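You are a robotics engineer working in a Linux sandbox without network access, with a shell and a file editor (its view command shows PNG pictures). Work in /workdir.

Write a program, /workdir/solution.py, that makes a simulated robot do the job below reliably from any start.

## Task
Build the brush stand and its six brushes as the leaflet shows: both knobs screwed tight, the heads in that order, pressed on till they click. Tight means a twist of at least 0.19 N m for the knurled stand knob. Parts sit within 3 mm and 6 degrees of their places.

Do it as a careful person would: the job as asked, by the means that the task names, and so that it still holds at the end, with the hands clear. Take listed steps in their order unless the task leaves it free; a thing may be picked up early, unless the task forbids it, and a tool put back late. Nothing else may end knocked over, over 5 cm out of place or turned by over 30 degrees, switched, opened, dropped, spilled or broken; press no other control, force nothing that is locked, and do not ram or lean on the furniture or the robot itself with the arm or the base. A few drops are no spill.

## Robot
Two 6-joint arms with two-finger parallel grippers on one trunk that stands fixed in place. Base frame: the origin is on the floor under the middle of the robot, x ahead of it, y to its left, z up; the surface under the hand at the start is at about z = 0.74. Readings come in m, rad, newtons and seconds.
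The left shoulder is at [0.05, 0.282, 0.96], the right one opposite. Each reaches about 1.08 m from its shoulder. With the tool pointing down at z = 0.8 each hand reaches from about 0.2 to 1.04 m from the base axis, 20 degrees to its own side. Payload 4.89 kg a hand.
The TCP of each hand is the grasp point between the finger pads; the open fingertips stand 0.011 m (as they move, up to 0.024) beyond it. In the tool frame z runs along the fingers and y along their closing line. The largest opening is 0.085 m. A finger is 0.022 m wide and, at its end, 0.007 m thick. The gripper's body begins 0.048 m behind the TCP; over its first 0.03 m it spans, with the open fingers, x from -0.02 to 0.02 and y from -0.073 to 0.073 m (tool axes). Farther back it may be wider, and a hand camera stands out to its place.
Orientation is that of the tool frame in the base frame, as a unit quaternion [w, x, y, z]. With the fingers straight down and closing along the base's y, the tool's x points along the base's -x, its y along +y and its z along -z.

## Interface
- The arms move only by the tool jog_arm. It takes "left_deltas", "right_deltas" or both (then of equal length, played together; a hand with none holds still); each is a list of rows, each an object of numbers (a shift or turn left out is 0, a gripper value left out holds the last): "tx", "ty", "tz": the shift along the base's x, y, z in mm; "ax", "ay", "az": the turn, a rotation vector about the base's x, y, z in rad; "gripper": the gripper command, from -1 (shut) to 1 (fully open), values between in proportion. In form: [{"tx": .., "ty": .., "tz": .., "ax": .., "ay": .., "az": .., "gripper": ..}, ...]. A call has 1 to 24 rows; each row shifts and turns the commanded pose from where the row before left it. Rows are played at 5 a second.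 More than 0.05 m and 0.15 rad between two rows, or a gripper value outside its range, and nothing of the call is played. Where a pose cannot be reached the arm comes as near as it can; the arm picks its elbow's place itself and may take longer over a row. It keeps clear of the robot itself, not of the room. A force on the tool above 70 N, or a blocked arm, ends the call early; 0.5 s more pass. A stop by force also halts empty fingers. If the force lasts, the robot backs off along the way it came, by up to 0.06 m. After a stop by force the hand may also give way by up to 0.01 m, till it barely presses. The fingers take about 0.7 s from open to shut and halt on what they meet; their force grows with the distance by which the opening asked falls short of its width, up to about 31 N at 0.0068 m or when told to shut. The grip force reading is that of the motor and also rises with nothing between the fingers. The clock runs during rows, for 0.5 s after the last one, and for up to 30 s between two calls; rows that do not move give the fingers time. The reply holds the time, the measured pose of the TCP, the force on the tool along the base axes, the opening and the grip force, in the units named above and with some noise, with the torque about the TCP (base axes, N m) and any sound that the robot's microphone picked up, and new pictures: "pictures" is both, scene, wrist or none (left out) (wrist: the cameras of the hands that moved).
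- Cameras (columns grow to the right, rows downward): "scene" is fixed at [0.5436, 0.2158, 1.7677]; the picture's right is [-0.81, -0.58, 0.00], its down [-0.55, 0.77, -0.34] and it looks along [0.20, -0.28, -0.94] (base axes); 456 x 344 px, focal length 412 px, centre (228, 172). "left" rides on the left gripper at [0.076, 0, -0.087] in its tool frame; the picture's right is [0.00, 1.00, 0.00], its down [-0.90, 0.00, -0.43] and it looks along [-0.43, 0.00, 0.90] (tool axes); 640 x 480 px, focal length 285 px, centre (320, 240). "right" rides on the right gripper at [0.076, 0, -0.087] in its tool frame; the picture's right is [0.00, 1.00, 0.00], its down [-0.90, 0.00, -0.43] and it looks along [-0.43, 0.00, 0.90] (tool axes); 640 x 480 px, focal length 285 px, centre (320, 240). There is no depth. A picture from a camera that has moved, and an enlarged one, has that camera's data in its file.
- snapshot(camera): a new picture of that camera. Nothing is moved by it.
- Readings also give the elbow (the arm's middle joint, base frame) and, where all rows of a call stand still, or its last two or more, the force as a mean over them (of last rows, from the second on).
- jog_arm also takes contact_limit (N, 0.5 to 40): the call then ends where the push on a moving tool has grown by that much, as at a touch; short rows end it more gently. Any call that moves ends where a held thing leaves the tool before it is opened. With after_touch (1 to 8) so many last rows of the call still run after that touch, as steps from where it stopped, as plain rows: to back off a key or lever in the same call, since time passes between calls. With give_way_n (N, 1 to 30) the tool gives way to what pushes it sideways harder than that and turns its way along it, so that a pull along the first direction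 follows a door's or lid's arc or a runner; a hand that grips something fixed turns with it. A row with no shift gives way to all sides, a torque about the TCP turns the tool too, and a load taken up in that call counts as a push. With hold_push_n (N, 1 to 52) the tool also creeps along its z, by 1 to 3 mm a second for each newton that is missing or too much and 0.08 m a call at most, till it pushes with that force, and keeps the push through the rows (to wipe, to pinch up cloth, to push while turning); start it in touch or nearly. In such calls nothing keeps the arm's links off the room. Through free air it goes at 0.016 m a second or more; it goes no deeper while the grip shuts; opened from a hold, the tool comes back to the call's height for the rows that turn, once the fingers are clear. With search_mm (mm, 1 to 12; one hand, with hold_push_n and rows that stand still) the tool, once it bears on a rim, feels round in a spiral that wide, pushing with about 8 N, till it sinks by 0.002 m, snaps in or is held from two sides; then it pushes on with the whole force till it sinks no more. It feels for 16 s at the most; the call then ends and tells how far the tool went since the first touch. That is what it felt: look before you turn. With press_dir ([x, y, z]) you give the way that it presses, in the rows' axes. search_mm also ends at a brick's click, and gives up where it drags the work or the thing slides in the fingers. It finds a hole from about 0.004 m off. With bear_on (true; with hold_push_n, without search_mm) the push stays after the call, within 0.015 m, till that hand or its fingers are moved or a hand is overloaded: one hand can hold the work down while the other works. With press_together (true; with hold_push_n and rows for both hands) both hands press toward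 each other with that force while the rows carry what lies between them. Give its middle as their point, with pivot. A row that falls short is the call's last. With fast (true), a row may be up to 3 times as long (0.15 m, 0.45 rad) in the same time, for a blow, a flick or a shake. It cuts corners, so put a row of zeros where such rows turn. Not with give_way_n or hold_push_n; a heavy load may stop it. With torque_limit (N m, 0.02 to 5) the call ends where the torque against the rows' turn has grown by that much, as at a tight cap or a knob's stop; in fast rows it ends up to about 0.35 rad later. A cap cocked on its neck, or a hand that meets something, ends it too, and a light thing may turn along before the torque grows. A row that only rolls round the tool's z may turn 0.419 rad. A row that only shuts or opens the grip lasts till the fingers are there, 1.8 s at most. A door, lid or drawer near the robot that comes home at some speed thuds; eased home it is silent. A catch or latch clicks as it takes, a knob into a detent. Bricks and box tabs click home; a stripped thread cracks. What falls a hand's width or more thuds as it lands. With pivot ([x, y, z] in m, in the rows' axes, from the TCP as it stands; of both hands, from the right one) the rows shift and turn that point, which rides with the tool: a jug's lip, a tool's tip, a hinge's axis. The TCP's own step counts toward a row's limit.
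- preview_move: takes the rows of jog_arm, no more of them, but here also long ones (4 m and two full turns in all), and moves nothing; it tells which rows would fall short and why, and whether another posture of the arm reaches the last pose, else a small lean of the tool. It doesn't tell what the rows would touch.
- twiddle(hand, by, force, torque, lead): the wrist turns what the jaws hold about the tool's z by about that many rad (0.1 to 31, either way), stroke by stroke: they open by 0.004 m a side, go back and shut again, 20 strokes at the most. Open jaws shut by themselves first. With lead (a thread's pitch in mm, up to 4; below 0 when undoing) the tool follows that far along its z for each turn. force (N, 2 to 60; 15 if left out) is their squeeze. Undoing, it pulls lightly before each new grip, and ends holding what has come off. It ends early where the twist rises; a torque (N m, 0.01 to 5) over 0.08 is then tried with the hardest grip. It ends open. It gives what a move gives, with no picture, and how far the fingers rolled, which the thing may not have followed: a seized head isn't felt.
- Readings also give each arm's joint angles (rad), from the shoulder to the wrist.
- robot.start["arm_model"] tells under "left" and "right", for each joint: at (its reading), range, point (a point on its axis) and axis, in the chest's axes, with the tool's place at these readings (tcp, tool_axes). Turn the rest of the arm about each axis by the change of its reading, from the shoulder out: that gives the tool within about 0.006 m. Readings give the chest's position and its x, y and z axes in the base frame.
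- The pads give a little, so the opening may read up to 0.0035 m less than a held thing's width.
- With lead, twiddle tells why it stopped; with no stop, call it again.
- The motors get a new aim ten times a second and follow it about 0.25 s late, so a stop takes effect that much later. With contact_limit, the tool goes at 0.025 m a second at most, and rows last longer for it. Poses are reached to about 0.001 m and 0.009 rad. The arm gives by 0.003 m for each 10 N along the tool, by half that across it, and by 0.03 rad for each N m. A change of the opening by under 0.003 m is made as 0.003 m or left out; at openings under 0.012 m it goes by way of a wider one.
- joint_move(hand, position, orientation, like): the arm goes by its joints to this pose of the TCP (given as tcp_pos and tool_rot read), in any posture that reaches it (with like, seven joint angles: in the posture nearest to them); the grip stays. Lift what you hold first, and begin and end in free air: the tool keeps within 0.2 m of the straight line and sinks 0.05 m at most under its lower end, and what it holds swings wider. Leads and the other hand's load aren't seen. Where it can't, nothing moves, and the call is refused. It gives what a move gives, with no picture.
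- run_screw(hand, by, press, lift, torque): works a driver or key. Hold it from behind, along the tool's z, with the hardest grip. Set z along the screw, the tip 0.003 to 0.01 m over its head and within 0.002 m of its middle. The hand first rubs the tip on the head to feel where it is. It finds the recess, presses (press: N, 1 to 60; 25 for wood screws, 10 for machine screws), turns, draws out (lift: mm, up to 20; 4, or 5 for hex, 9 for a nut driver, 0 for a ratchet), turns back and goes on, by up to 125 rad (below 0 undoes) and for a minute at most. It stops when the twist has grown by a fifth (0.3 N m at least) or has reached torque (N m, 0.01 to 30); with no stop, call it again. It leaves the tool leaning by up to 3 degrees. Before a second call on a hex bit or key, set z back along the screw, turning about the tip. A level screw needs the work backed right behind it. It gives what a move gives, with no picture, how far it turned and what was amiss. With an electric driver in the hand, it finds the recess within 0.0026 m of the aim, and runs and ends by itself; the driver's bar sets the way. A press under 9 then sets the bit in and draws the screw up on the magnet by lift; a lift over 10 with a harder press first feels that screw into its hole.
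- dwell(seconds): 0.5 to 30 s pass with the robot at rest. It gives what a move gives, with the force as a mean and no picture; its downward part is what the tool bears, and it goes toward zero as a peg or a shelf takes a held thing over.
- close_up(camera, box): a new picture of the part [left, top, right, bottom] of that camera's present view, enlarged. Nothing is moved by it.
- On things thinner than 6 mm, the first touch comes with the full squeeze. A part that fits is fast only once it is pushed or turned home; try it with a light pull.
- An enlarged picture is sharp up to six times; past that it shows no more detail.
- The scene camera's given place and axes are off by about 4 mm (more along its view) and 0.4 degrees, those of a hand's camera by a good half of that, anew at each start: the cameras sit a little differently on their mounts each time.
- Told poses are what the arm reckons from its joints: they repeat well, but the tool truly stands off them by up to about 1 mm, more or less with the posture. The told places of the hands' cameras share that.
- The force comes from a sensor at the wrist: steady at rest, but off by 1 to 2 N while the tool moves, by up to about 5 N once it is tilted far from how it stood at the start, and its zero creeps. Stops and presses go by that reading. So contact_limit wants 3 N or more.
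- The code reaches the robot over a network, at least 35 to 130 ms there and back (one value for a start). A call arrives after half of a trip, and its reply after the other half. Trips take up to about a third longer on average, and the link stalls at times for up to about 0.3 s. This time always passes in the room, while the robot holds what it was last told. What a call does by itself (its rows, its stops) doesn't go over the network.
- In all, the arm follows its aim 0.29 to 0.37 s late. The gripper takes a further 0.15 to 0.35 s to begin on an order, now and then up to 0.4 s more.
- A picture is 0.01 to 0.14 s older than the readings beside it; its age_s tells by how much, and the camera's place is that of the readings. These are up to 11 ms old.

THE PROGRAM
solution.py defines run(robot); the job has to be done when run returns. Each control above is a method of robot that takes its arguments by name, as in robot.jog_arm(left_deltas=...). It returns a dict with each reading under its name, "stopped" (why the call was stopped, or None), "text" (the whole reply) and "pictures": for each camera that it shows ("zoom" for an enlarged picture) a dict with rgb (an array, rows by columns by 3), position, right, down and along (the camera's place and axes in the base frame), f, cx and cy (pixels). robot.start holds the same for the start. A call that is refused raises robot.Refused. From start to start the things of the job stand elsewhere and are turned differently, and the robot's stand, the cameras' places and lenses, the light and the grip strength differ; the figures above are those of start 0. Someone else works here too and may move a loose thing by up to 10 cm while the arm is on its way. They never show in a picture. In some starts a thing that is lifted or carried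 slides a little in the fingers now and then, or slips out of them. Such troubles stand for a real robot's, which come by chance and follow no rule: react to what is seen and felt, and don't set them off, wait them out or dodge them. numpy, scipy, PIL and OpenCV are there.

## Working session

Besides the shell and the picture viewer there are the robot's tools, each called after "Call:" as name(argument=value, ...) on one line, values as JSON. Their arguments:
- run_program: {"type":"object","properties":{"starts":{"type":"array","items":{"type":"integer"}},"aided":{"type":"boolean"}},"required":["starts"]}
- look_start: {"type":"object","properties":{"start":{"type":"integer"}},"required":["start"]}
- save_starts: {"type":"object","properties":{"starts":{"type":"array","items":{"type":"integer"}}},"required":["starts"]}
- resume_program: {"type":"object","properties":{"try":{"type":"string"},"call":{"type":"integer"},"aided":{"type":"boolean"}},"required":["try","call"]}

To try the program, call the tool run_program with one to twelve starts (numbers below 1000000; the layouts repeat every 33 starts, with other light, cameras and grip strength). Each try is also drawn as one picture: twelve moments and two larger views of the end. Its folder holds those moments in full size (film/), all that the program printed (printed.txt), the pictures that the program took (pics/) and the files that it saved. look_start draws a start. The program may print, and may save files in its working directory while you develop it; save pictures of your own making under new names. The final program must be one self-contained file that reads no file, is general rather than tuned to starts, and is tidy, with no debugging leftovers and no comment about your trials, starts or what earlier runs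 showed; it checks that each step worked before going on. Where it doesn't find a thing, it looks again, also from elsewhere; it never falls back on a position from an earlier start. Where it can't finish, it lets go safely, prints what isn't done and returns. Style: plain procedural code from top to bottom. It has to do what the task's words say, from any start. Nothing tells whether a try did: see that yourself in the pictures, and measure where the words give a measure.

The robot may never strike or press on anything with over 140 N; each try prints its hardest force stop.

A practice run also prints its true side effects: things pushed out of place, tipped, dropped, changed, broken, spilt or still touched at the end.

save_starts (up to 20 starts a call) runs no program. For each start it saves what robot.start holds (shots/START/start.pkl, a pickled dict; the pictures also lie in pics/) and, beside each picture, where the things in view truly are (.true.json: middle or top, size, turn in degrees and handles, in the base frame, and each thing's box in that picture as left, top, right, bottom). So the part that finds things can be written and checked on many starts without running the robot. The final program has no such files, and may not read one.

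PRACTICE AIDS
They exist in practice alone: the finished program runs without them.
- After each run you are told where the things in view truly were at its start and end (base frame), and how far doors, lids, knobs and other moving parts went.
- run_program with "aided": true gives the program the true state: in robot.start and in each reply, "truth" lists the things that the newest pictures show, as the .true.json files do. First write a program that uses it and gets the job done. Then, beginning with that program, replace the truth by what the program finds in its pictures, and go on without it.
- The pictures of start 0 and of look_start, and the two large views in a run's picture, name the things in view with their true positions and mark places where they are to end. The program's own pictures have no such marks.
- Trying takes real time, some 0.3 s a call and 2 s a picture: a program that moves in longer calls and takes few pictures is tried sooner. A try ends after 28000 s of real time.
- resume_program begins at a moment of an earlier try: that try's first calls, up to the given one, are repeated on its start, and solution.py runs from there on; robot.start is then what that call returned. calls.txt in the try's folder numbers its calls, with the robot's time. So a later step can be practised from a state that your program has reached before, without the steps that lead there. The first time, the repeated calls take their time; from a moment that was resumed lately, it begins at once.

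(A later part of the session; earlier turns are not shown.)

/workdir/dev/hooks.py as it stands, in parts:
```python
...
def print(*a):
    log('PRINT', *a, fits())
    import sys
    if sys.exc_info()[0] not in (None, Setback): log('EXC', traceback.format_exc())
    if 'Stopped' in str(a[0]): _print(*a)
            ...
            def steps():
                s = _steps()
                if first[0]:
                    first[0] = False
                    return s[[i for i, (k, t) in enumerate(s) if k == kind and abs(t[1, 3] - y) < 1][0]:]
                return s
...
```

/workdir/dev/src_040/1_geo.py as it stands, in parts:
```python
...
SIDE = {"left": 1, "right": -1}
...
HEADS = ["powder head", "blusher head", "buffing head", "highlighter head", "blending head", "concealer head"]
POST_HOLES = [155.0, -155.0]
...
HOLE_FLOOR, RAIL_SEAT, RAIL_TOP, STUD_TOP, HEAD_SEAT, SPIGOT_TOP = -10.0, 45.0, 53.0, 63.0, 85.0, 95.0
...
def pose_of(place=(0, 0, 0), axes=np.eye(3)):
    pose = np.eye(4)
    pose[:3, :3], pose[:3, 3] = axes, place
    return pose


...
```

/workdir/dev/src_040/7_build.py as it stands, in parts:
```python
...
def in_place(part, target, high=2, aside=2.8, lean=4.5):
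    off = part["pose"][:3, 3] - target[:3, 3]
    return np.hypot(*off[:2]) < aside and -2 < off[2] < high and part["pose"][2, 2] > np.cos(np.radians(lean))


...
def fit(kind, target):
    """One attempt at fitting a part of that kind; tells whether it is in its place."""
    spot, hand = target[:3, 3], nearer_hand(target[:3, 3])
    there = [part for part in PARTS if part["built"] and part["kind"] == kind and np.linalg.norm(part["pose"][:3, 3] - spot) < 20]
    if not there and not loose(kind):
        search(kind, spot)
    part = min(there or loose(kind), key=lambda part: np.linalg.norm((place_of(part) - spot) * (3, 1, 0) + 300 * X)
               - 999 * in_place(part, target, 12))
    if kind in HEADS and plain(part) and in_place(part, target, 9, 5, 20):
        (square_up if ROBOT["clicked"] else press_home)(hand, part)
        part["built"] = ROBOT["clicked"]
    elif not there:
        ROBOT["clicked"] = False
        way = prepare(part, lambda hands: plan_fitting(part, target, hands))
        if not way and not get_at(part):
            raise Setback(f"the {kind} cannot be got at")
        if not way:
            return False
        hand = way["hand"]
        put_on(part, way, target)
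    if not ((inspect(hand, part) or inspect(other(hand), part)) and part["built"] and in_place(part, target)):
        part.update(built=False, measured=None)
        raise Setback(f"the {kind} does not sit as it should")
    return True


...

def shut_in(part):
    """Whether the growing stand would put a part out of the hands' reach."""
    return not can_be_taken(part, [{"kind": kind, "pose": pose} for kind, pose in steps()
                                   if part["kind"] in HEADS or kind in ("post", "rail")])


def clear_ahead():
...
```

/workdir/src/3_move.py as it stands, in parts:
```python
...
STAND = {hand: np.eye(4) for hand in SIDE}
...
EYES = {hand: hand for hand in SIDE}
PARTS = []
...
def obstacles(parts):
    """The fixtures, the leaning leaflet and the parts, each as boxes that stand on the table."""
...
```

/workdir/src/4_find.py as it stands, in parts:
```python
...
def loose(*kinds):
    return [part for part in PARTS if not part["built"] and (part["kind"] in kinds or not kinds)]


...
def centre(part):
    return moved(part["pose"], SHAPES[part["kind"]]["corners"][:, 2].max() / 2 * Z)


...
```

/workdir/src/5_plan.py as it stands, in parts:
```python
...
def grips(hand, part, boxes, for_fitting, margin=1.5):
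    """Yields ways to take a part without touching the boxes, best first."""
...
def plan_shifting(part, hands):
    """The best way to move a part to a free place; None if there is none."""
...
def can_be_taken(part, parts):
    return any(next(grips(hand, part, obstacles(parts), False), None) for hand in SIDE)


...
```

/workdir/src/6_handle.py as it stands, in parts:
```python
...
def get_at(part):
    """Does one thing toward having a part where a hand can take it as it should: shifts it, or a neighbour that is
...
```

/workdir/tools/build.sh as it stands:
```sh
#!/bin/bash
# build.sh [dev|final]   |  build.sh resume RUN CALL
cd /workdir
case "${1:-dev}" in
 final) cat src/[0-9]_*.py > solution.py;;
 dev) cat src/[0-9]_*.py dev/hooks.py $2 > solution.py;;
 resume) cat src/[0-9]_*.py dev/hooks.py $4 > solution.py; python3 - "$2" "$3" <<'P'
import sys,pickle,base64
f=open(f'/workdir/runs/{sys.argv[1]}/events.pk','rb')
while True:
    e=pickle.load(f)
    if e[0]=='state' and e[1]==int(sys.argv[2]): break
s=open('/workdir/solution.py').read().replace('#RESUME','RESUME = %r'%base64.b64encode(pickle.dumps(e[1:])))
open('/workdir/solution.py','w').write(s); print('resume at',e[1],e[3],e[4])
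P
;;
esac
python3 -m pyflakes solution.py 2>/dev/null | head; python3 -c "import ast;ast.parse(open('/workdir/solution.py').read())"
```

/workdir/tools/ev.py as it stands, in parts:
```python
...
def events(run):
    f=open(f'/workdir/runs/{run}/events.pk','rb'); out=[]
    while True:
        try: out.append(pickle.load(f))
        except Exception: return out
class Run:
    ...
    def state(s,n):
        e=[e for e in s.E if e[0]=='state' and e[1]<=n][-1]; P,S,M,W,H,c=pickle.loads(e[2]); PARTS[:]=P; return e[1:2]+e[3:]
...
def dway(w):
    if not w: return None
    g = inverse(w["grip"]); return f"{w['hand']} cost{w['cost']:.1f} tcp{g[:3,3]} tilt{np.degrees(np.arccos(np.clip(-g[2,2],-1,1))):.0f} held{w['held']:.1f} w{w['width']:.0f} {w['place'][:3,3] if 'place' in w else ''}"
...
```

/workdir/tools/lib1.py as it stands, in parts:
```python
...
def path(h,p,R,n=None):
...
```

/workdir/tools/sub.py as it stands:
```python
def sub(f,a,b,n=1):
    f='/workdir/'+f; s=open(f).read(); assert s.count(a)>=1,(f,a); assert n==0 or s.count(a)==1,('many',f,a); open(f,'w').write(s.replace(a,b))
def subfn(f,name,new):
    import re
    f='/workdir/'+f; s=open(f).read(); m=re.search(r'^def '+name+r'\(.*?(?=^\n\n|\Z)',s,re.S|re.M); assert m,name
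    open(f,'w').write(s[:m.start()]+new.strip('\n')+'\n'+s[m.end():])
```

```bash
cd /workdir && awk '$1>=99 && $1<=135' runs/040_start46/log.txt | cut -c1-150 | head -24; grep -n "conc" runs/040_start46/log.txt runs/034_start46/log.txt | cut -c1-170 | head; cat > /tmp/a.py <<'P'
exec(open('/workdir/tools/ev.py').read().split("if __name__")[0])
import time
r=Run('040_start46'); S=[e[1] for e in r.E if e[0]=='state']; print(S[:12])
for n in (S[0],S[3],S[5]):
    print(r.state(n)); part=loose('concealer head')[0]
    print(shut_in(part), dway(plan_shifting(part,SIDE)))
    full=[{"kind": kind, "pose": pose} for kind, pose in steps()]
    for m in (1.5,3,4): print(m,[dway(next(grips(h,part,obstacles(full),False,m),None)) for h in SIDE])
P
python3 /tmp/a.py
```

```text
  99    110   part blusher head 0.96 [-43.4 -15.5 -13. ] h152 l81.9
  99    110   part knob 1.00 [  12.1 -290.1  -19.8] h107 l0.5
  99    110   part concealer head 0.86 [ 65.7 -92.1 -10.5] h-106 l92.8
  99    110   part blending head 0.88 [-218.   128.6  -30.1] h-75 l85.9
  99    110   part buffing head 0.83 [-109.3 -135.6  -12.9] h161 l82.3
  99    110   part powder head 0.91 [-78.5 -23.2 -13.6] h-98 l79.5
  99    110   part highlighter head 0.83 [-141.3  332.7  -12.4] h-90 l84.2
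  99    110   part knob 0.84 [  31.8 -378.3   -7.2] h90 l93.6
 104    131 inspect -> left blending head True 0.99 [-217.6  129.4  -29.3] h-79 l90.5 
 104    131 fit post y155 ======
 109    146  inspect -> right post True 0.94 [  69.7 -251.4  -19.4] h-41 l0.5 
 109    146  plan_fitting -> ['right'] right cost0.2 tcp[-8.8 -0.  45.8] tilt45 held16.0 w30 
 114    156  grasp -> 0.96[ 0.5 -0.3 -0. ]0.1 open16.0 tool[  60.2 -251.7   25.8] z[ 70.2   1.6 -71.2] y[ -2.  100.    0.3] 
 116    158  grip  0.95[ 0.   0.9 -0.5]0.0 
 118    161  grip  0.92[0.  0.5 0.1]0.1 
 122    170  side post ['0.70', '0.71'] [ 0.9 -0.9 -0.3] swing0.2
 126    177  press -> [  0.5 154.1  -9.9] h128 l0.5 F[-2.8 -5.1  9.2] open16.0 
 135    190  inspect -> right post True 0.90 [ -0.  155.4  -9.6] h-1 l0.3 
 135    190 fit -> True 
 135    190 fit post y-155 ======
runs/040_start46/log.txt:5:  99    110   part concealer head 0.86 [ 65.7 -92.1 -10.5] h-106 l92.8
runs/040_start46/log.txt:275:2425   3109 PRINT Stopped. Not done: buffing head, highlighter head, blending head, concealer head 
runs/034_start46/log.txt:9: 103    102   part concealer head 0.90 [ 65.5 -94.3 -11.9] h-106 l86.6
runs/034_start46/log.txt:17: 113    144 inspect -> right concealer head True 0.87 [ 66.1 -92.3 -11.5] h-106 l93.8 
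runs/034_start46/log.txt:18: 113    144 get_at concealer head
runs/034_start46/log.txt:19: 113    144  plan_shifting -> concealer head ['left', 'right'] None cpu3.7
runs/034_start46/log.txt:20: 113    144  plan_shifting -> concealer head ['right'] None 
runs/034_start46/log.txt:21: 113    144  plan_shifting -> concealer head ['left'] None 
runs/034_start46/log.txt:22: 113    144  plan_pushing -> concealer head ('right', array([ 61.6, -67.4,   7.2]), array([ -0., -45.,   0.])) cpu9.9
runs/034_start46/log.txt:23: 113    144  push concealer head right [ -0. -45.   0.]
[104, 135, 163, 198, 246, 261, 315, 346, 379, 408, 437, 466]
(104, 'post', np.float64(155.0))
False right cost5.0 tcp[-18.15  -3.2   22.5 ] tilt90 held45.0 w59 [-178.95  -75.35  -11.32]
1.5 [None, 'right cost7.2 tcp[-18.67   0.25  22.5 ] tilt90 held45.0 w59 ']
3 [None, 'right cost7.2 tcp[-18.67   0.25  22.5 ] tilt90 held45.0 w59 ']
4 [None, 'right cost7.2 tcp[-18.67   0.25  22.5 ] tilt90 held45.0 w59 ']
(198, 'knob', np.float64(-155.0))
False right cost5.2 tcp[-16.43   0.    22.5 ] tilt90 held45.0 w59 [-178.95  -75.35  -11.32]
1.5 [None, 'right cost7.2 tcp[-18.67   0.25  22.5 ] tilt90 held45.0 w59 ']
3 [None, 'right cost7.2 tcp[-18.67   0.25  22.5 ] tilt90 held45.0 w59 ']
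4 [None, 'right cost7.2 tcp[-18.67   0.25  22.5 ] tilt90 held45.0 w59 ']
(261, 'knob', np.float64(155.0))
False right cost5.2 tcp[-16.43   0.    22.5 ] tilt90 held45.0 w59 [-178.95  -75.35  -11.32]
1.5 [None, 'right cost7.2 tcp[-18.67   0.25  22.5 ] tilt90 held45.0 w59 ']
3 [None, 'right cost7.2 tcp[-18.67   0.25  22.5 ] tilt90 held45.0 w59 ']
4 [None, 'right cost7.2 tcp[-18.67   0.25  22.5 ] tilt90 held45.0 w59 ']
```

```bash
cd /workdir && python3 - <<'P'
import sys; sys.path.insert(0,'/workdir/tools')
from sub import *
subfn('src/7_build.py','shut_in','''def shut_in(part):
    """Whether the growing stand would leave no easy way to take a part."""
    boxes = obstacles([{"kind": kind, "pose": pose} for kind, pose in steps() if part["kind"] in HEADS or kind in ("post", "rail")])
    ways = [next(grips(hand, part, boxes, False, 3), None) for hand in SIDE]
    return not any(way and way["cost"] < 3 + 3 * (EYES[way["hand"]] != way["hand"]) for way in ways)
''')
sub('src/7_build.py','''        if not way and not get_at(part):
            raise''','''        if not way and not get_at(part):
            part["measured"] = None
            raise''')
P
cat > /tmp/a.py <<'P'
exec(open('/workdir/tools/ev.py').read().split("if __name__")[0])
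import time
for run in sorted(os.path.basename(d) for d in glob.glob('/workdir/runs/0[34][04]_start*')):
    E=events(run); S=[e for e in E if e[0]=='state']
    if not S: continue
    P,St,M,W,H,c=pickle.loads(S[0][2]); PARTS[:]=P; STAND.update(St); t=time.process_time()
    print(run,[(p['kind'][:4],tuple(centre(p).round().astype(int).tolist())) for p in loose('knob',*HEADS) if shut_in(p)],round(time.process_time()-t))
P
python3 /tmp/a.py
```

```text
030_start14 [] 4
030_start15 [('blus', (168, 281, -27))] 2
030_start19 [('powd', (-216, -139, -23))] 3
030_start21 [('conc', (62, -143, -12)), ('blen', (75, -342, -11))] 10
030_start24 [] 4
030_start5 [] 3
030_start7 [('knob', (148, -382, -25))] 7
030_start9 [] 3
034_start1 [('conc', (-74, -31, -11))] 5
034_start33 [('powd', (-102, 288, -8))] 6
034_start35 [('blus', (167, 342, -27)), ('high', (-65, 24, -10))] 6
034_start36 [('conc', (-66, -45, -11))] 9
034_start37 [] 2
034_start39 [] 6
034_start41 [('knob', (84, -379, -29))] 4
034_start43 [] 6
034_start46 [('blen', (-213, 103, -29)), ('conc', (60, -159, -13))] 10
034_start53 [] 2
034_start59 [('high', (7, -217, -10))] 6
034_start65 [] 4
040_start1 [('conc', (-75, -30, -11))] 5
040_start33 [('powd', (-102, 288, -8))] 6
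040_start36 [('conc', (-66, -45, -11))] 9
040_start41 [('knob', (85, -378, -29))] 4
040_start43 [] 6
040_start46 [('conc', (60, -114, -12)), ('blen', (-213, 103, -30))] 13
040_start53 [] 2
040_start59 [] 6
```

```bash
cd /workdir && python3 - <<'P'
import sys; sys.path.insert(0,'/workdir/tools')
from sub import *
subfn('src/7_build.py','shut_in','''def shut_in(part):
    """Whether the growing stand would rise in front of a part, or put it out of the hands' reach in another way."""
    x, y, _ = centre(part)
    stand = [{"kind": kind, "pose": pose} for kind, pose in steps() if part["kind"] in HEADS or kind in ("post", "rail")]
    return x > 0 and abs(y) < 190 and not in_place(part, pose_of((0, np.sign(y) * POST_HOLES[0], RAIL_TOP)), 12) or not can_be_taken(part, stand)
''')
subfn('src/7_build.py','shut_in','''def shut_in(part):
    """Whether the growing stand would rise in front of a part, or put it out of the hands' reach in another way."""
    x, y, _ = centre(part)
    stand = [{"kind": kind, "pose": pose} for kind, pose in steps() if part["kind"] in HEADS or kind in ("post", "rail")]
    return x > 0 and abs(y) < 190 or not can_be_taken(part, stand)
''')
P
tools/build.sh dev; cat tools/sum.py
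```

```text
import sys,glob,re,os
pat=sys.argv[1] if len(sys.argv)>1 else sorted(os.listdir('/workdir/runs'))[-1][:3]
for d in sorted(glob.glob(f'/workdir/runs/{pat}*')):
    if not os.path.exists(d+'/log.txt'): continue
    L=open(d+'/log.txt').read().split('\n'); out=[]; cur=None; last=None
    for l in L:
        m=re.match(r'\s*(\d+)\s+(\d+) +(.*)',l)
        if not m:
            if l.strip(): out.append('\n   !'+l[:150])
            continue
        n,t,s=m.groups()
        if s.startswith('fit ') and '======' in s:
            k=s.split(); name=k[1][:4]+re.search(r'y(-?\d+)',s).group(1)
            if name!=cur: out.append(f' {name}@{n}'); cur=name
            else: out.append(f'/{n}')
        elif s.startswith('press ->'): out.append('.')
        elif s.startswith('side '): out.append('{side '+' '.join(s[s.index('] [')+3:].replace(']','').split())+'}')
        elif s.startswith('square_up') or s.startswith('press_home'): out.append(f'[{s.split()[0]}@{n}]')
        elif 'CHANGED' in s: out.append('{slid'+re.search(r'\[(.*?)\]',s).group(1).split()[-1]+'}')
        elif s.startswith('PRINT'):
            x=s[6:].replace('Setback: ','').replace('the ','')[:70]
            if x!=last: out.append(f'\n   #{n} {x}')
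            last=x; continue
        elif s.startswith('set_down'): out.append(f'[down {s.split()[2][:4]}]')
        elif s.startswith('push '): out.append(f'[push {s.split()[1][:4]}@{n}]')
        elif s.startswith('HEARD') and 'snap' not in s: out.append(f'<{s[13:]}@{n}>')
        elif s.startswith('SHORT'): out.append(f'<short@{n}>')
        elif s.startswith('click_on -> False') or s.startswith('screw_tight -> False'): out.append(f'<notfast@{n}>')
        elif s.startswith('calibrate -> ') and 'False' in s: out.append('<calfail>')
        elif s.startswith('END'): out.append(f' END {t}s')
    np_=sum(' part ' in l for l in L[:14])
    print(os.path.basename(d),f'found{np_}',''.join(out).replace('hand','h').replace('post','p'))
```

Call:
run_program(starts=[341,342,346,347,348,352,353,355,357,358,359,360])

```text
start 341: the program ran to its end; ended at 1652 s after 792 calls; force stops 0; side effects: none; picture: runs/042_start341/film.png
truly, at the start (base frame, m): brush rail middle [0.921, 0.0, 0.772], turned -90.0 degrees; square stand post middle [0.886, -0.252, 0.794], turned -90.0 degrees; square stand post middle [0.886, -0.308, 0.794], turned -90.0 degrees; brush handle middle [0.766, 0.31, 0.81], turned -90.0 degrees; brush handle middle [0.766, 0.25, 0.81], turned -90.0 degrees; brush handle middle [0.826, 0.31, 0.81], turned -90.0 degrees; brush handle middle [0.826, 0.25, 0.81], turned -90.0 degrees; brush handle middle [0.886, 0.31, 0.81], turned -90.0 degrees; brush handle middle [0.886, 0.25, 0.81], turned -90.0 degrees; knurled stand knob middle [0.792, -0.213, 0.767], turned -64.0 degrees; knurled stand knob middle [0.718, -0.028, 0.767], turned -75.0 degrees; powder brush head middle [0.729, -0.259, 0.773], turned 60.0 degrees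; blusher brush head middle [0.731, 0.169, 0.77], turned 162.0 degrees; buffing brush head middle [0.681, -0.314, 0.769], turned -22.0 degrees; highlighter brush head middle [0.723, 0.219, 0.769], turned 122.0 degrees; blending brush head middle [0.6, 0.048, 0.748], turned 169.0 degrees
truly, at the end (base frame, m): brush rail middle [0.816, 0.0, 0.827], turned -90.0 degrees; square stand post middle [0.816, 0.155, 0.804], turned -93.0 degrees; square stand post middle [0.816, -0.155, 0.804], turned -93.0 degrees; brush handle middle [0.816, -0.066, 0.82], turned -114.0 degrees; brush handle middle [0.816, -0.11, 0.82], turned -107.0 degrees; brush handle middle [0.816, 0.022, 0.82], turned -95.0 degrees; brush handle middle [0.816, -0.022, 0.82], turned -95.0 degrees; brush handle middle [0.816, 0.11, 0.82], turned -91.0 degrees; brush handle middle [0.816, 0.066, 0.82], turned -91.0 degrees; knurled stand knob middle [0.816, 0.155, 0.84], turned -142.0 degrees; knurled stand knob middle [0.816, -0.155, 0.84], turned -94.0 degrees; powder brush head middle [0.816, 0.11, 0.898], turned 165.0 degrees; blusher brush head middle [0.816, 0.066, 0.894], turned -145.0 degrees; buffing brush head middle [0.816, 0.022, 0.889], turned -173.0 degrees; highlighter brush head middle [0.816, -0.022, 0.897], turned 163.0 degrees; blending brush head middle [0.816, -0.066, 0.89], turned 130.0 degrees

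start 342: the program ran to its end; ended at 1745 s after 834 calls; force stops 0; side effects: none; picture: runs/042_start342/film.png
truly, at the start (base frame, m): brush rail middle [0.921, 0.0, 0.772], turned -90.0 degrees; square stand post middle [0.886, -0.252, 0.794], turned -90.0 degrees; square stand post middle [0.886, -0.308, 0.794], turned -90.0 degrees; brush handle middle [0.766, 0.31, 0.81], turned -90.0 degrees; brush handle middle [0.766, 0.25, 0.81], turned -90.0 degrees; brush handle middle [0.826, 0.31, 0.81], turned -90.0 degrees; brush handle middle [0.826, 0.25, 0.81], turned -90.0 degrees; brush handle middle [0.886, 0.31, 0.81], turned -90.0 degrees; brush handle middle [0.886, 0.25, 0.81], turned -90.0 degrees; knurled stand knob middle [0.74, -0.281, 0.767], turned -168.0 degrees; knurled stand knob middle [0.816, -0.206, 0.767], turned 27.0 degrees; powder brush head middle [0.674, -0.274, 0.773], turned 131.0 degrees; blusher brush head middle [0.724, 0.198, 0.77], turned 48.0 degrees; buffing brush head middle [0.831, -0.437, 0.751], turned 153.0 degrees; highlighter brush head middle [0.661, -0.009, 0.769], turned 28.0 degrees; blending brush head middle [0.663, -0.048, 0.766], turned -10.0 degrees
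truly, at the end (base frame, m): brush rail middle [0.816, 0.0, 0.827], turned -90.0 degrees; square stand post middle [0.816, -0.155, 0.804], turned -92.0 degrees; brush handle middle [0.816, -0.066, 0.82], turned -111.0 degrees; brush handle middle [0.816, -0.11, 0.821], turned -110.0 degrees; brush handle middle [0.816, 0.022, 0.82], turned -94.0 degrees; brush handle middle [0.816, -0.022, 0.82], turned -107.0 degrees; brush handle middle [0.816, 0.11, 0.82], turned -93.0 degrees; brush handle middle [0.816, 0.066, 0.82], turned -94.0 degrees; knurled stand knob middle [0.816, -0.155, 0.84], turned 155.0 degrees; knurled stand knob middle [0.816, 0.155, 0.84], turned -110.0 degrees; powder brush head middle [0.816, 0.11, 0.898], turned -174.0 degrees; blusher brush head middle [0.816, 0.066, 0.895], turned -150.0 degrees; buffing brush head middle [0.816, 0.022, 0.889], turned 6.0 degrees; highlighter brush head middle [0.816, -0.022, 0.896], turned -163.0 degrees; blending brush head middle [0.815, -0.066, 0.89], turned -173.0 degrees; concealer brush head middle [0.816, -0.109, 0.886], turned 136.0 degrees

start 346: the program ran to its end; ended at 1657 s after 787 calls; force stops 0; side effects: none; picture: runs/042_start346/film.png
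truly, at the start (base frame, m): brush rail middle [0.921, 0.0, 0.772], turned -90.0 degrees; square stand post middle [0.886, -0.252, 0.794], turned -90.0 degrees; square stand post middle [0.886, -0.308, 0.794], turned -90.0 degrees; brush handle middle [0.766, 0.31, 0.81], turned -90.0 degrees; brush handle middle [0.766, 0.25, 0.81], turned -90.0 degrees; brush handle middle [0.826, 0.31, 0.81], turned -90.0 degrees; brush handle middle [0.826, 0.25, 0.81], turned -90.0 degrees; brush handle middle [0.886, 0.31, 0.81], turned -90.0 degrees; brush handle middle [0.886, 0.25, 0.81], turned -90.0 degrees; knurled stand knob middle [0.754, -0.284, 0.767], turned 178.0 degrees; knurled stand knob middle [0.856, -0.347, 0.767], turned 36.0 degrees; powder brush head middle [0.65, 0.256, 0.772], turned -164.0 degrees; blusher brush head middle [0.74, 0.151, 0.77], turned 35.0 degrees; buffing brush head middle [0.645, -0.149, 0.769], turned 55.0 degrees; highlighter brush head middle [0.624, -0.049, 0.769], turned -150.0 degrees; blending brush head middle [0.731, -0.077, 0.766], turned 18.0 degrees
truly, at the end (base frame, m): brush rail middle [0.815, 0.0, 0.827], turned -90.0 degrees; square stand post middle [0.816, -0.155, 0.804], turned -92.0 degrees; brush handle middle [0.816, -0.066, 0.82], turned -119.0 degrees; brush handle middle [0.816, -0.11, 0.821], turned -102.0 degrees; brush handle middle [0.816, 0.022, 0.82], turned -89.0 degrees; brush handle middle [0.816, -0.022, 0.82], turned -85.0 degrees; brush handle middle [0.816, 0.11, 0.82], turned -84.0 degrees; brush handle middle [0.816, 0.066, 0.82], turned -82.0 degrees; knurled stand knob middle [0.816, -0.155, 0.84], turned 162.0 degrees; knurled stand knob middle [0.816, 0.155, 0.84], turned -43.0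 degrees; powder brush head middle [0.816, 0.11, 0.898], turned 176.0 degrees; blusher brush head middle [0.817, 0.066, 0.895], turned -146.0 degrees; buffing brush head middle [0.816, 0.022, 0.889], turned -167.0 degrees; highlighter brush head middle [0.816, -0.022, 0.896], turned 174.0 degrees; blending brush head middle [0.815, -0.067, 0.89], turned -170.0 degrees; concealer brush head middle [0.816, -0.109, 0.886], turned 169.0 degrees

start 347: the program ran to its end; ended at 1659 s after 796 calls; force stops 0; side effects: none; picture: runs/042_start347/film.png
truly, at the start (base frame, m): brush rail middle [0.921, 0.05, 0.772], turned -90.0 degrees; square stand post middle [0.886, -0.202, 0.794], turned -90.0 degrees; square stand post middle [0.886, -0.258, 0.794], turned -90.0 degrees; brush handle middle [0.766, 0.36, 0.81], turned -90.0 degrees; brush handle middle [0.766, 0.3, 0.81], turned -90.0 degrees; brush handle middle [0.826, 0.36, 0.81], turned -90.0 degrees; brush handle middle [0.826, 0.3, 0.81], turned -90.0 degrees; brush handle middle [0.886, 0.36, 0.81], turned -90.0 degrees; brush handle middle [0.886, 0.3, 0.81], turned -90.0 degrees; knurled stand knob middle [0.698, -0.16, 0.767], turned -117.0 degrees; knurled stand knob middle [0.746, -0.307, 0.767], turned -71.0 degrees; powder brush head middle [0.636, 0.146, 0.773], turned -3.0 degrees; blusher brush head middle [0.645, 0.32, 0.77], turned -102.0 degrees; buffing brush head middle [0.748, -0.225, 0.77], turned 95.0 degrees; highlighter brush head middle [0.717, 0.397, 0.769], turned -164.0 degrees; blending brush head middle [0.863, -0.167, 0.766], turned -74.0 degrees
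truly, at the end (base frame, m): brush rail middle [0.816, 0.05, 0.827], turned -90.0 degrees; square stand post middle [0.816, -0.105, 0.804], turned -93.0 degrees; brush handle middle [0.816, -0.016, 0.82], turned -120.0 degrees; brush handle middle [0.816, -0.06, 0.82], turned -115.0 degrees; brush handle middle [0.816, 0.072, 0.82], turned -89.0 degrees; brush handle middle [0.816, 0.028, 0.82], turned -95.0 degrees; brush handle middle [0.816, 0.16, 0.82], turned -90.0 degrees; brush handle middle [0.816, 0.116, 0.82], turned -86.0 degrees; knurled stand knob middle [0.816, -0.105, 0.84], turned -137.0 degrees; knurled stand knob middle [0.816, 0.205, 0.84], turned -93.0 degrees; powder brush head middle [0.816, 0.16, 0.898], turned -165.0 degrees; blusher brush head middle [0.816, 0.116, 0.894], turned -173.0 degrees; buffing brush head middle [0.816, 0.072, 0.889], turned 162.0 degrees; highlighter brush head middle [0.815, 0.028, 0.897], turned 162.0 degrees; blending brush head middle [0.816, -0.016, 0.89], turned 172.0 degrees; concealer brush head middle [0.816, -0.061, 0.886], turned -170.0 degrees

start 348: the program ran to its end; ended at 1645 s after 812 calls; force stops 0; side effects: none; picture: runs/042_start348/film.png
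truly, at the start (base frame, m): brush rail middle [0.921, 0.0, 0.772], turned -90.0 degrees; square stand post middle [0.886, -0.252, 0.794], turned -90.0 degrees; square stand post middle [0.886, -0.308, 0.794], turned -90.0 degrees; brush handle middle [0.766, 0.31, 0.81], turned -90.0 degrees; brush handle middle [0.766, 0.25, 0.81], turned -90.0 degrees; brush handle middle [0.826, 0.31, 0.81], turned -90.0 degrees; brush handle middle [0.826, 0.25, 0.81], turned -90.0 degrees; brush handle middle [0.886, 0.31, 0.81], turned -90.0 degrees; brush handle middle [0.886, 0.25, 0.81], turned -90.0 degrees; knurled stand knob middle [0.714, -0.108, 0.767], turned -107.0 degrees; knurled stand knob middle [0.661, -0.302, 0.767], turned 114.0 degrees; powder brush head middle [0.728, -0.189, 0.773], turned -104.0 degrees; blusher brush head middle [0.933, 0.33, 0.77], turned 85.0 degrees; buffing brush head middle [0.924, -0.363, 0.768], turned 153.0 degrees; highlighter brush head middle [0.649, 0.206, 0.769], turned 156.0 degrees; blending brush head middle [0.64, -0.244, 0.766], turned -90.0 degrees
truly, at the end (base frame, m): brush rail middle [0.816, 0.0, 0.827], turned -90.0 degrees; square stand post middle [0.816, 0.155, 0.804], turned -92.0 degrees; square stand post middle [0.816, -0.155, 0.804], turned -92.0 degrees; brush handle middle [0.816, -0.066, 0.82], turned -119.0 degrees; brush handle middle [0.816, -0.11, 0.82], turned -109.0 degrees; brush handle middle [0.816, 0.022, 0.82], turned -92.0 degrees; brush handle middle [0.816, -0.022, 0.82], turned -96.0 degrees; brush handle middle [0.816, 0.11, 0.82], turned -88.0 degrees; brush handle middle [0.816, 0.066, 0.82], turned -94.0 degrees; knurled stand knob middle [0.816, -0.155, 0.84], turned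 -127.0 degrees; knurled stand knob middle [0.816, 0.155, 0.84], turned 99.0 degrees; powder brush head middle [0.816, 0.11, 0.898], turned -55.0 degrees; blusher brush head middle [0.816, 0.066, 0.894], turned 4.0 degrees; buffing brush head middle [0.816, 0.022, 0.888], turned 171.0 degrees; highlighter brush head middle [0.816, -0.022, 0.896], turned -166.0 degrees; blending brush head middle [0.816, -0.066, 0.89], turned 168.0 degrees

start 352: the program ran to its end; ended at 1892 s after 850 calls; force stops 0; side effects: none; picture: runs/042_start352/film.png
truly, at the start (base frame, m): brush rail middle [0.921, -0.1, 0.772], turned -90.0 degrees; square stand post middle [0.886, -0.352, 0.794], turned -90.0 degrees; square stand post middle [0.886, -0.408, 0.794], turned -90.0 degrees; brush handle middle [0.766, 0.21, 0.81], turned -90.0 degrees; brush handle middle [0.766, 0.15, 0.81], turned -90.0 degrees; brush handle middle [0.826, 0.21, 0.81], turned -90.0 degrees; brush handle middle [0.826, 0.15, 0.81], turned -90.0 degrees; brush handle middle [0.886, 0.21, 0.81], turned -90.0 degrees; brush handle middle [0.886, 0.15, 0.81], turned -90.0 degrees; knurled stand knob middle [0.817, -0.322, 0.767], turned -179.0 degrees; knurled stand knob middle [0.631, -0.187, 0.767], turned 178.0 degrees; powder brush head middle [0.631, -0.022, 0.773], turned -77.0 degrees; blusher brush head middle [0.809, 0.279, 0.761], turned 118.0 degrees; buffing brush head middle [0.664, -0.234, 0.769], turned -42.0 degrees; highlighter brush head middle [0.595, 0.023, 0.751], turned -175.0 degrees; blending brush head middle [0.604, 0.096, 0.748], turned 166.0 degrees
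truly, at the end (base frame, m): brush rail middle [0.816, -0.1, 0.827], turned -90.0 degrees; square stand post middle [0.816, -0.255, 0.804], turned -92.0 degrees; brush handle middle [0.816, -0.166, 0.82], turned -97.0 degrees; brush handle middle [0.816, -0.21, 0.82], turned -88.0 degrees; brush handle middle [0.816, -0.078, 0.82], turned -97.0 degrees; brush handle middle [0.816, -0.122, 0.82], turned -93.0 degrees; brush handle middle [0.816, 0.01, 0.82], turned -82.0 degrees; brush handle middle [0.816, -0.034, 0.82], turned -82.0 degrees; knurled stand knob middle [0.816, 0.055, 0.84], turned 114.0 degrees; knurled stand knob middle [0.816, -0.255, 0.84], turned 160.0 degrees; powder brush head middle [0.816, 0.01, 0.898], turned 178.0 degrees; blusher brush head middle [0.816, -0.034, 0.895], turned -164.0 degrees; buffing brush head middle [0.816, -0.078, 0.888], turned 120.0 degrees; highlighter brush head middle [0.816, -0.122, 0.897], turned 42.0 degrees; blending brush head middle [0.816, -0.166, 0.89], turned 78.0 degrees; concealer brush head middle [0.816, -0.21, 0.886], turned -172.0 degrees

start 353: the program ran to its end; ended at 1566 s after 707 calls; force stops 0; side effects: none; picture: runs/042_start353/film.png
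truly, at the start (base frame, m): brush rail middle [0.921, -0.1, 0.772], turned -90.0 degrees; square stand post middle [0.886, -0.352, 0.794], turned -90.0 degrees; square stand post middle [0.886, -0.408, 0.794], turned -90.0 degrees; brush handle middle [0.766, 0.21, 0.81], turned -90.0 degrees; brush handle middle [0.766, 0.15, 0.81], turned -90.0 degrees; brush handle middle [0.826, 0.21, 0.81], turned -90.0 degrees; brush handle middle [0.826, 0.15, 0.81], turned -90.0 degrees; brush handle middle [0.886, 0.21, 0.81], turned -90.0 degrees; brush handle middle [0.886, 0.15, 0.81], turned -90.0 degrees; knurled stand knob middle [0.73, -0.37, 0.767], turned 32.0 degrees; knurled stand knob middle [0.618, -0.176, 0.767], turned 161.0 degrees; powder brush head middle [0.629, -0.042, 0.772], turned -39.0 degrees; blusher brush head middle [0.837, 0.378, 0.752], turned -67.0 degrees; buffing brush head middle [0.777, -0.336, 0.769], turned 119.0 degrees; highlighter brush head middle [0.715, -0.226, 0.769], turned -7.0 degrees; blending brush head middle [0.638, 0.019, 0.766], turned 69.0 degrees
truly, at the end (base frame, m): brush rail middle [0.816, -0.1, 0.827], turned -90.0 degrees; square stand post middle [0.816, -0.255, 0.804], turned -92.0 degrees; brush handle middle [0.816, -0.166, 0.82], turned -97.0 degrees; brush handle middle [0.816, -0.209, 0.821], turned -90.0 degrees; brush handle middle [0.816, -0.078, 0.82], turned -85.0 degrees; brush handle middle [0.816, -0.122, 0.82], turned -93.0 degrees; brush handle middle [0.816, 0.01, 0.82], turned -92.0 degrees; brush handle middle [0.816, -0.034, 0.82], turned -91.0 degrees; knurled stand knob middle [0.816, -0.255, 0.84], turned 13.0 degrees; knurled stand knob middle [0.816, 0.055, 0.84], turned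 143.0 degrees; powder brush head middle [0.816, 0.01, 0.898], turned 170.0 degrees; blusher brush head middle [0.816, -0.034, 0.894], turned -47.0 degrees; buffing brush head middle [0.816, -0.078, 0.888], turned 174.0 degrees; highlighter brush head middle [0.816, -0.122, 0.896], turned -163.0 degrees; blending brush head middle [0.816, -0.166, 0.89], turned -168.0 degrees; concealer brush head middle [0.816, -0.208, 0.886], turned 171.0 degrees

start 355: the program ran to its end; ended at 1916 s after 915 calls; force stops 0; side effects: none; picture: runs/042_start355/film.png
truly, at the start (base frame, m): brush rail middle [0.921, -0.1, 0.772], turned -90.0 degrees; square stand post middle [0.886, -0.352, 0.794], turned -90.0 degrees; square stand post middle [0.886, -0.408, 0.794], turned -90.0 degrees; brush handle middle [0.766, 0.21, 0.81], turned -90.0 degrees; brush handle middle [0.766, 0.15, 0.81], turned -90.0 degrees; brush handle middle [0.826, 0.21, 0.81], turned -90.0 degrees; brush handle middle [0.826, 0.15, 0.81], turned -90.0 degrees; brush handle middle [0.886, 0.21, 0.81], turned -90.0 degrees; brush handle middle [0.886, 0.15, 0.81], turned -90.0 degrees; knurled stand knob middle [0.707, -0.138, 0.767], turned 6.0 degrees; knurled stand knob middle [0.658, -0.282, 0.767], turned 28.0 degrees; powder brush head middle [0.7, -0.43, 0.773], turned -81.0 degrees; blusher brush head middle [0.694, 0.151, 0.77], turned -61.0 degrees; buffing brush head middle [0.633, -0.049, 0.77], turned -67.0 degrees; highlighter brush head middle [0.582, -0.302, 0.751], turned -33.0 degrees; blending brush head middle [0.637, -0.092, 0.766], turned 44.0 degrees
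truly, at the end (base frame, m): brush rail middle [0.815, -0.1, 0.827], turned -90.0 degrees; square stand post middle [0.816, -0.255, 0.804], turned -92.0 degrees; brush handle middle [0.816, -0.166, 0.82], turned -90.0 degrees; brush handle middle [0.816, -0.21, 0.82], turned -92.0 degrees; brush handle middle [0.816, -0.078, 0.82], turned -96.0 degrees; brush handle middle [0.816, -0.122, 0.82], turned -94.0 degrees; brush handle middle [0.816, 0.01, 0.82], turned -83.0 degrees; brush handle middle [0.816, -0.034, 0.82], turned -78.0 degrees; knurled stand knob middle [0.816, 0.055, 0.84], turned -85.0 degrees; knurled stand knob middle [0.816, -0.255, 0.84], turned 11.0 degrees; powder brush head middle [0.817, 0.01, 0.898], turned -180.0 degrees; blusher brush head middle [0.816, -0.034, 0.895], turned -165.0 degrees; buffing brush head middle [0.816, -0.078, 0.889], turned -166.0 degrees; highlighter brush head middle [0.816, -0.122, 0.897], turned 25.0 degrees; blending brush head middle [0.816, -0.166, 0.89], turned 173.0 degrees; concealer brush head middle [0.816, -0.21, 0.885], turned -168.0 degrees

start 357: the program ran to its end; ended at 1398 s after 662 calls; force stops 0; side effects: none; picture: runs/042_start357/film.png
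truly, at the start (base frame, m): brush rail middle [0.921, 0.1, 0.772], turned -90.0 degrees; square stand post middle [0.886, -0.152, 0.794], turned -90.0 degrees; square stand post middle [0.886, -0.208, 0.794], turned -90.0 degrees; brush handle middle [0.766, 0.41, 0.81], turned -90.0 degrees; brush handle middle [0.766, 0.35, 0.81], turned -90.0 degrees; brush handle middle [0.826, 0.41, 0.81], turned -90.0 degrees; brush handle middle [0.826, 0.35, 0.81], turned -90.0 degrees; brush handle middle [0.886, 0.41, 0.81], turned -90.0 degrees; brush handle middle [0.886, 0.35, 0.81], turned -90.0 degrees; knurled stand knob middle [0.714, 0.153, 0.767], turned -81.0 degrees; knurled stand knob middle [0.678, -0.057, 0.767], turned -10.0 degrees; powder brush head middle [0.755, -0.14, 0.772], turned -1.0 degrees; blusher brush head middle [0.764, 0.454, 0.77], turned 153.0 degrees; buffing brush head middle [0.594, -0.057, 0.76], turned 158.0 degrees; highlighter brush head middle [0.643, 0.04, 0.769], turned 92.0 degrees; blending brush head middle [0.913, -0.241, 0.766], turned 82.0 degrees
truly, at the end (base frame, m): brush rail middle [0.817, 0.1, 0.827], turned -90.0 degrees; square stand post middle [0.816, 0.255, 0.804], turned -92.0 degrees; square stand post middle [0.817, -0.055, 0.804], turned -92.0 degrees; brush handle middle [0.817, 0.034, 0.82], turned -129.0 degrees; brush handle middle [0.817, -0.01, 0.82], turned -123.0 degrees; brush handle middle [0.817, 0.123, 0.82], turned -88.0 degrees; brush handle middle [0.817, 0.078, 0.82], turned -94.0 degrees; brush handle middle [0.816, 0.21, 0.821], turned -79.0 degrees; brush handle middle [0.816, 0.166, 0.82], turned -101.0 degrees; knurled stand knob middle [0.816, 0.255, 0.84], turned -98.0 degrees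; knurled stand knob middle [0.817, -0.055, 0.84], turned -34.0 degrees; powder brush head middle [0.749, 0.12, 0.772], turned -52.0 degrees; blusher brush head middle [0.764, 0.453, 0.77], turned 153.0 degrees; buffing brush head middle [0.58, -0.055, 0.75], turned 119.0 degrees; highlighter brush head middle [0.65, 0.042, 0.769], turned 99.0 degrees; blending brush head middle [0.913, -0.24, 0.766], turned 84.0 degrees
Stopped. Not done: powder head, blusher head, buffing head, highlighter head, blending head, concealer head

start 358: the program ran to its end; ended at 1589 s after 769 calls; force stops 0; side effects: none; picture: runs/042_start358/film.png
truly, at the start (base frame, m): brush rail middle [0.921, 0.0, 0.772], turned -90.0 degrees; square stand post middle [0.886, -0.252, 0.794], turned -90.0 degrees; square stand post middle [0.886, -0.308, 0.794], turned -90.0 degrees; brush handle middle [0.766, 0.31, 0.81], turned -90.0 degrees; brush handle middle [0.766, 0.25, 0.81], turned -90.0 degrees; brush handle middle [0.826, 0.31, 0.81], turned -90.0 degrees; brush handle middle [0.826, 0.25, 0.81], turned -90.0 degrees; brush handle middle [0.886, 0.31, 0.81], turned -90.0 degrees; brush handle middle [0.886, 0.25, 0.81], turned -90.0 degrees; knurled stand knob middle [0.713, 0.01, 0.767], turned 83.0 degrees; knurled stand knob middle [0.692, -0.32, 0.767], turned 96.0 degrees; powder brush head middle [0.668, -0.2, 0.772], turned 151.0 degrees; blusher brush head middle [0.875, 0.451, 0.752], turned 41.0 degrees; buffing brush head middle [0.807, -0.417, 0.751], turned -57.0 degrees; highlighter brush head middle [0.628, 0.026, 0.769], turned 117.0 degrees; blending brush head middle [0.644, -0.251, 0.766], turned 172.0 degrees
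truly, at the end (base frame, m): brush rail middle [0.816, 0.0, 0.827], turned -90.0 degrees; square stand post middle [0.816, -0.155, 0.804], turned -92.0 degrees; brush handle middle [0.816, -0.066, 0.82], turned -118.0 degrees; brush handle middle [0.816, -0.11, 0.82], turned -102.0 degrees; brush handle middle [0.816, 0.022, 0.82], turned -90.0 degrees; brush handle middle [0.816, -0.022, 0.82], turned -89.0 degrees; brush handle middle [0.816, 0.11, 0.82], turned -95.0 degrees; brush handle middle [0.816, 0.066, 0.82], turned -88.0 degrees; knurled stand knob middle [0.816, -0.155, 0.84], turned 67.0 degrees; knurled stand knob middle [0.816, 0.155, 0.84], turned 79.0 degrees; powder brush head middle [0.816, 0.11, 0.898], turned -138.0 degrees; blusher brush head middle [0.816, 0.066, 0.895], turned -47.0 degrees; buffing brush head middle [0.816, 0.022, 0.888], turned -54.0 degrees; highlighter brush head middle [0.816, -0.022, 0.896], turned -162.0 degrees; blending brush head middle [0.816, -0.066, 0.89], turned 169.0 degrees; concealer brush head middle [0.816, -0.11, 0.886], turned -171.0 degrees

start 359: the program ran to its end; ended at 1672 s after 857 calls; force stops 0; side effects: none; picture: runs/042_start359/film.png
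truly, at the start (base frame, m): brush rail middle [0.921, -0.1, 0.772], turned -90.0 degrees; square stand post middle [0.886, -0.352, 0.794], turned -90.0 degrees; square stand post middle [0.886, -0.408, 0.794], turned -90.0 degrees; brush handle middle [0.766, 0.21, 0.81], turned -90.0 degrees; brush handle middle [0.766, 0.15, 0.81], turned -90.0 degrees; brush handle middle [0.826, 0.21, 0.81], turned -90.0 degrees; brush handle middle [0.826, 0.15, 0.81], turned -90.0 degrees; brush handle middle [0.886, 0.21, 0.81], turned -90.0 degrees; brush handle middle [0.886, 0.15, 0.81], turned -90.0 degrees; knurled stand knob middle [0.631, -0.297, 0.767], turned -71.0 degrees; knurled stand knob middle [0.926, -0.489, 0.753], turned -2.0 degrees; powder brush head middle [0.638, 0.014, 0.773], turned 108.0 degrees; blusher brush head middle [0.64, -0.164, 0.77], turned -27.0 degrees; buffing brush head middle [0.798, -0.365, 0.769], turned -24.0 degrees; highlighter brush head middle [0.706, 0.037, 0.769], turned -64.0 degrees; blending brush head middle [0.651, -0.241, 0.766], turned 69.0 degrees
truly, at the end (base frame, m): brush rail middle [0.817, -0.1, 0.827], turned -90.0 degrees; square stand post middle [0.816, -0.254, 0.804], turned -92.0 degrees; brush handle middle [0.816, -0.166, 0.82], turned -92.0 degrees; brush handle middle [0.816, -0.21, 0.82], turned -88.0 degrees; brush handle middle [0.816, -0.078, 0.82], turned -87.0 degrees; brush handle middle [0.816, -0.122, 0.82], turned -95.0 degrees; brush handle middle [0.816, 0.01, 0.82], turned -91.0 degrees; brush handle middle [0.816, -0.034, 0.82], turned -95.0 degrees; knurled stand knob middle [0.816, -0.254, 0.84], turned -91.0 degrees; knurled stand knob middle [0.816, 0.055, 0.84], turned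 -24.0 degrees; powder brush head middle [0.816, 0.01, 0.898], turned -170.0 degrees; blusher brush head middle [0.816, -0.034, 0.895], turned 177.0 degrees; buffing brush head middle [0.816, -0.078, 0.888], turned -174.0 degrees; highlighter brush head middle [0.816, -0.122, 0.896], turned -16.0 degrees; blending brush head middle [0.816, -0.166, 0.89], turned -179.0 degrees; concealer brush head middle [0.816, -0.21, 0.885], turned 166.0 degrees

start 360: the program ran to its end; ended at 1510 s after 743 calls; force stops 0; side effects: none; picture: runs/042_start360/film.png
truly, at the start (base frame, m): brush rail middle [0.921, -0.1, 0.772], turned -90.0 degrees; square stand post middle [0.886, -0.352, 0.794], turned -90.0 degrees; square stand post middle [0.886, -0.408, 0.794], turned -90.0 degrees; brush handle middle [0.766, 0.21, 0.81], turned -90.0 degrees; brush handle middle [0.766, 0.15, 0.81], turned -90.0 degrees; brush handle middle [0.826, 0.21, 0.81], turned -90.0 degrees; brush handle middle [0.826, 0.15, 0.81], turned -90.0 degrees; brush handle middle [0.886, 0.21, 0.81], turned -90.0 degrees; brush handle middle [0.886, 0.15, 0.81], turned -90.0 degrees; knurled stand knob middle [0.69, -0.243, 0.767], turned -71.0 degrees; knurled stand knob middle [0.874, -0.456, 0.767], turned 35.0 degrees; powder brush head middle [0.722, 0.121, 0.773], turned 118.0 degrees; blusher brush head middle [0.919, 0.288, 0.762], turned 57.0 degrees; buffing brush head middle [0.7, -0.445, 0.769], turned -97.0 degrees; highlighter brush head middle [0.632, -0.18, 0.768], turned 98.0 degrees; blending brush head middle [0.718, -0.176, 0.766], turned -1.0 degrees
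truly, at the end (base frame, m): brush rail middle [0.816, -0.1, 0.827], turned -90.0 degrees; square stand post middle [0.816, -0.255, 0.804], turned -92.0 degrees; brush handle middle [0.816, -0.166, 0.82], turned -92.0 degrees; brush handle middle [0.816, -0.21, 0.82], turned -90.0 degrees; brush handle middle [0.816, -0.078, 0.82], turned -101.0 degrees; brush handle middle [0.816, -0.122, 0.82], turned -85.0 degrees; brush handle middle [0.816, 0.01, 0.82], turned -102.0 degrees; brush handle middle [0.816, -0.034, 0.82], turned -85.0 degrees; knurled stand knob middle [0.816, -0.255, 0.84], turned -87.0 degrees; knurled stand knob middle [0.816, 0.055, 0.84], turned 18.0 degrees; powder brush head middle [0.817, 0.01, 0.898], turned -179.0 degrees; blusher brush head middle [0.816, -0.034, 0.895], turned -179.0 degrees; buffing brush head middle [0.816, -0.078, 0.889], turned -176.0 degrees; highlighter brush head middle [0.816, -0.123, 0.897], turned 170.0 degrees; blending brush head middle [0.816, -0.166, 0.89], turned 170.0 degrees; concealer brush head middle [0.816, -0.21, 0.885], turned 177.0 degrees
```

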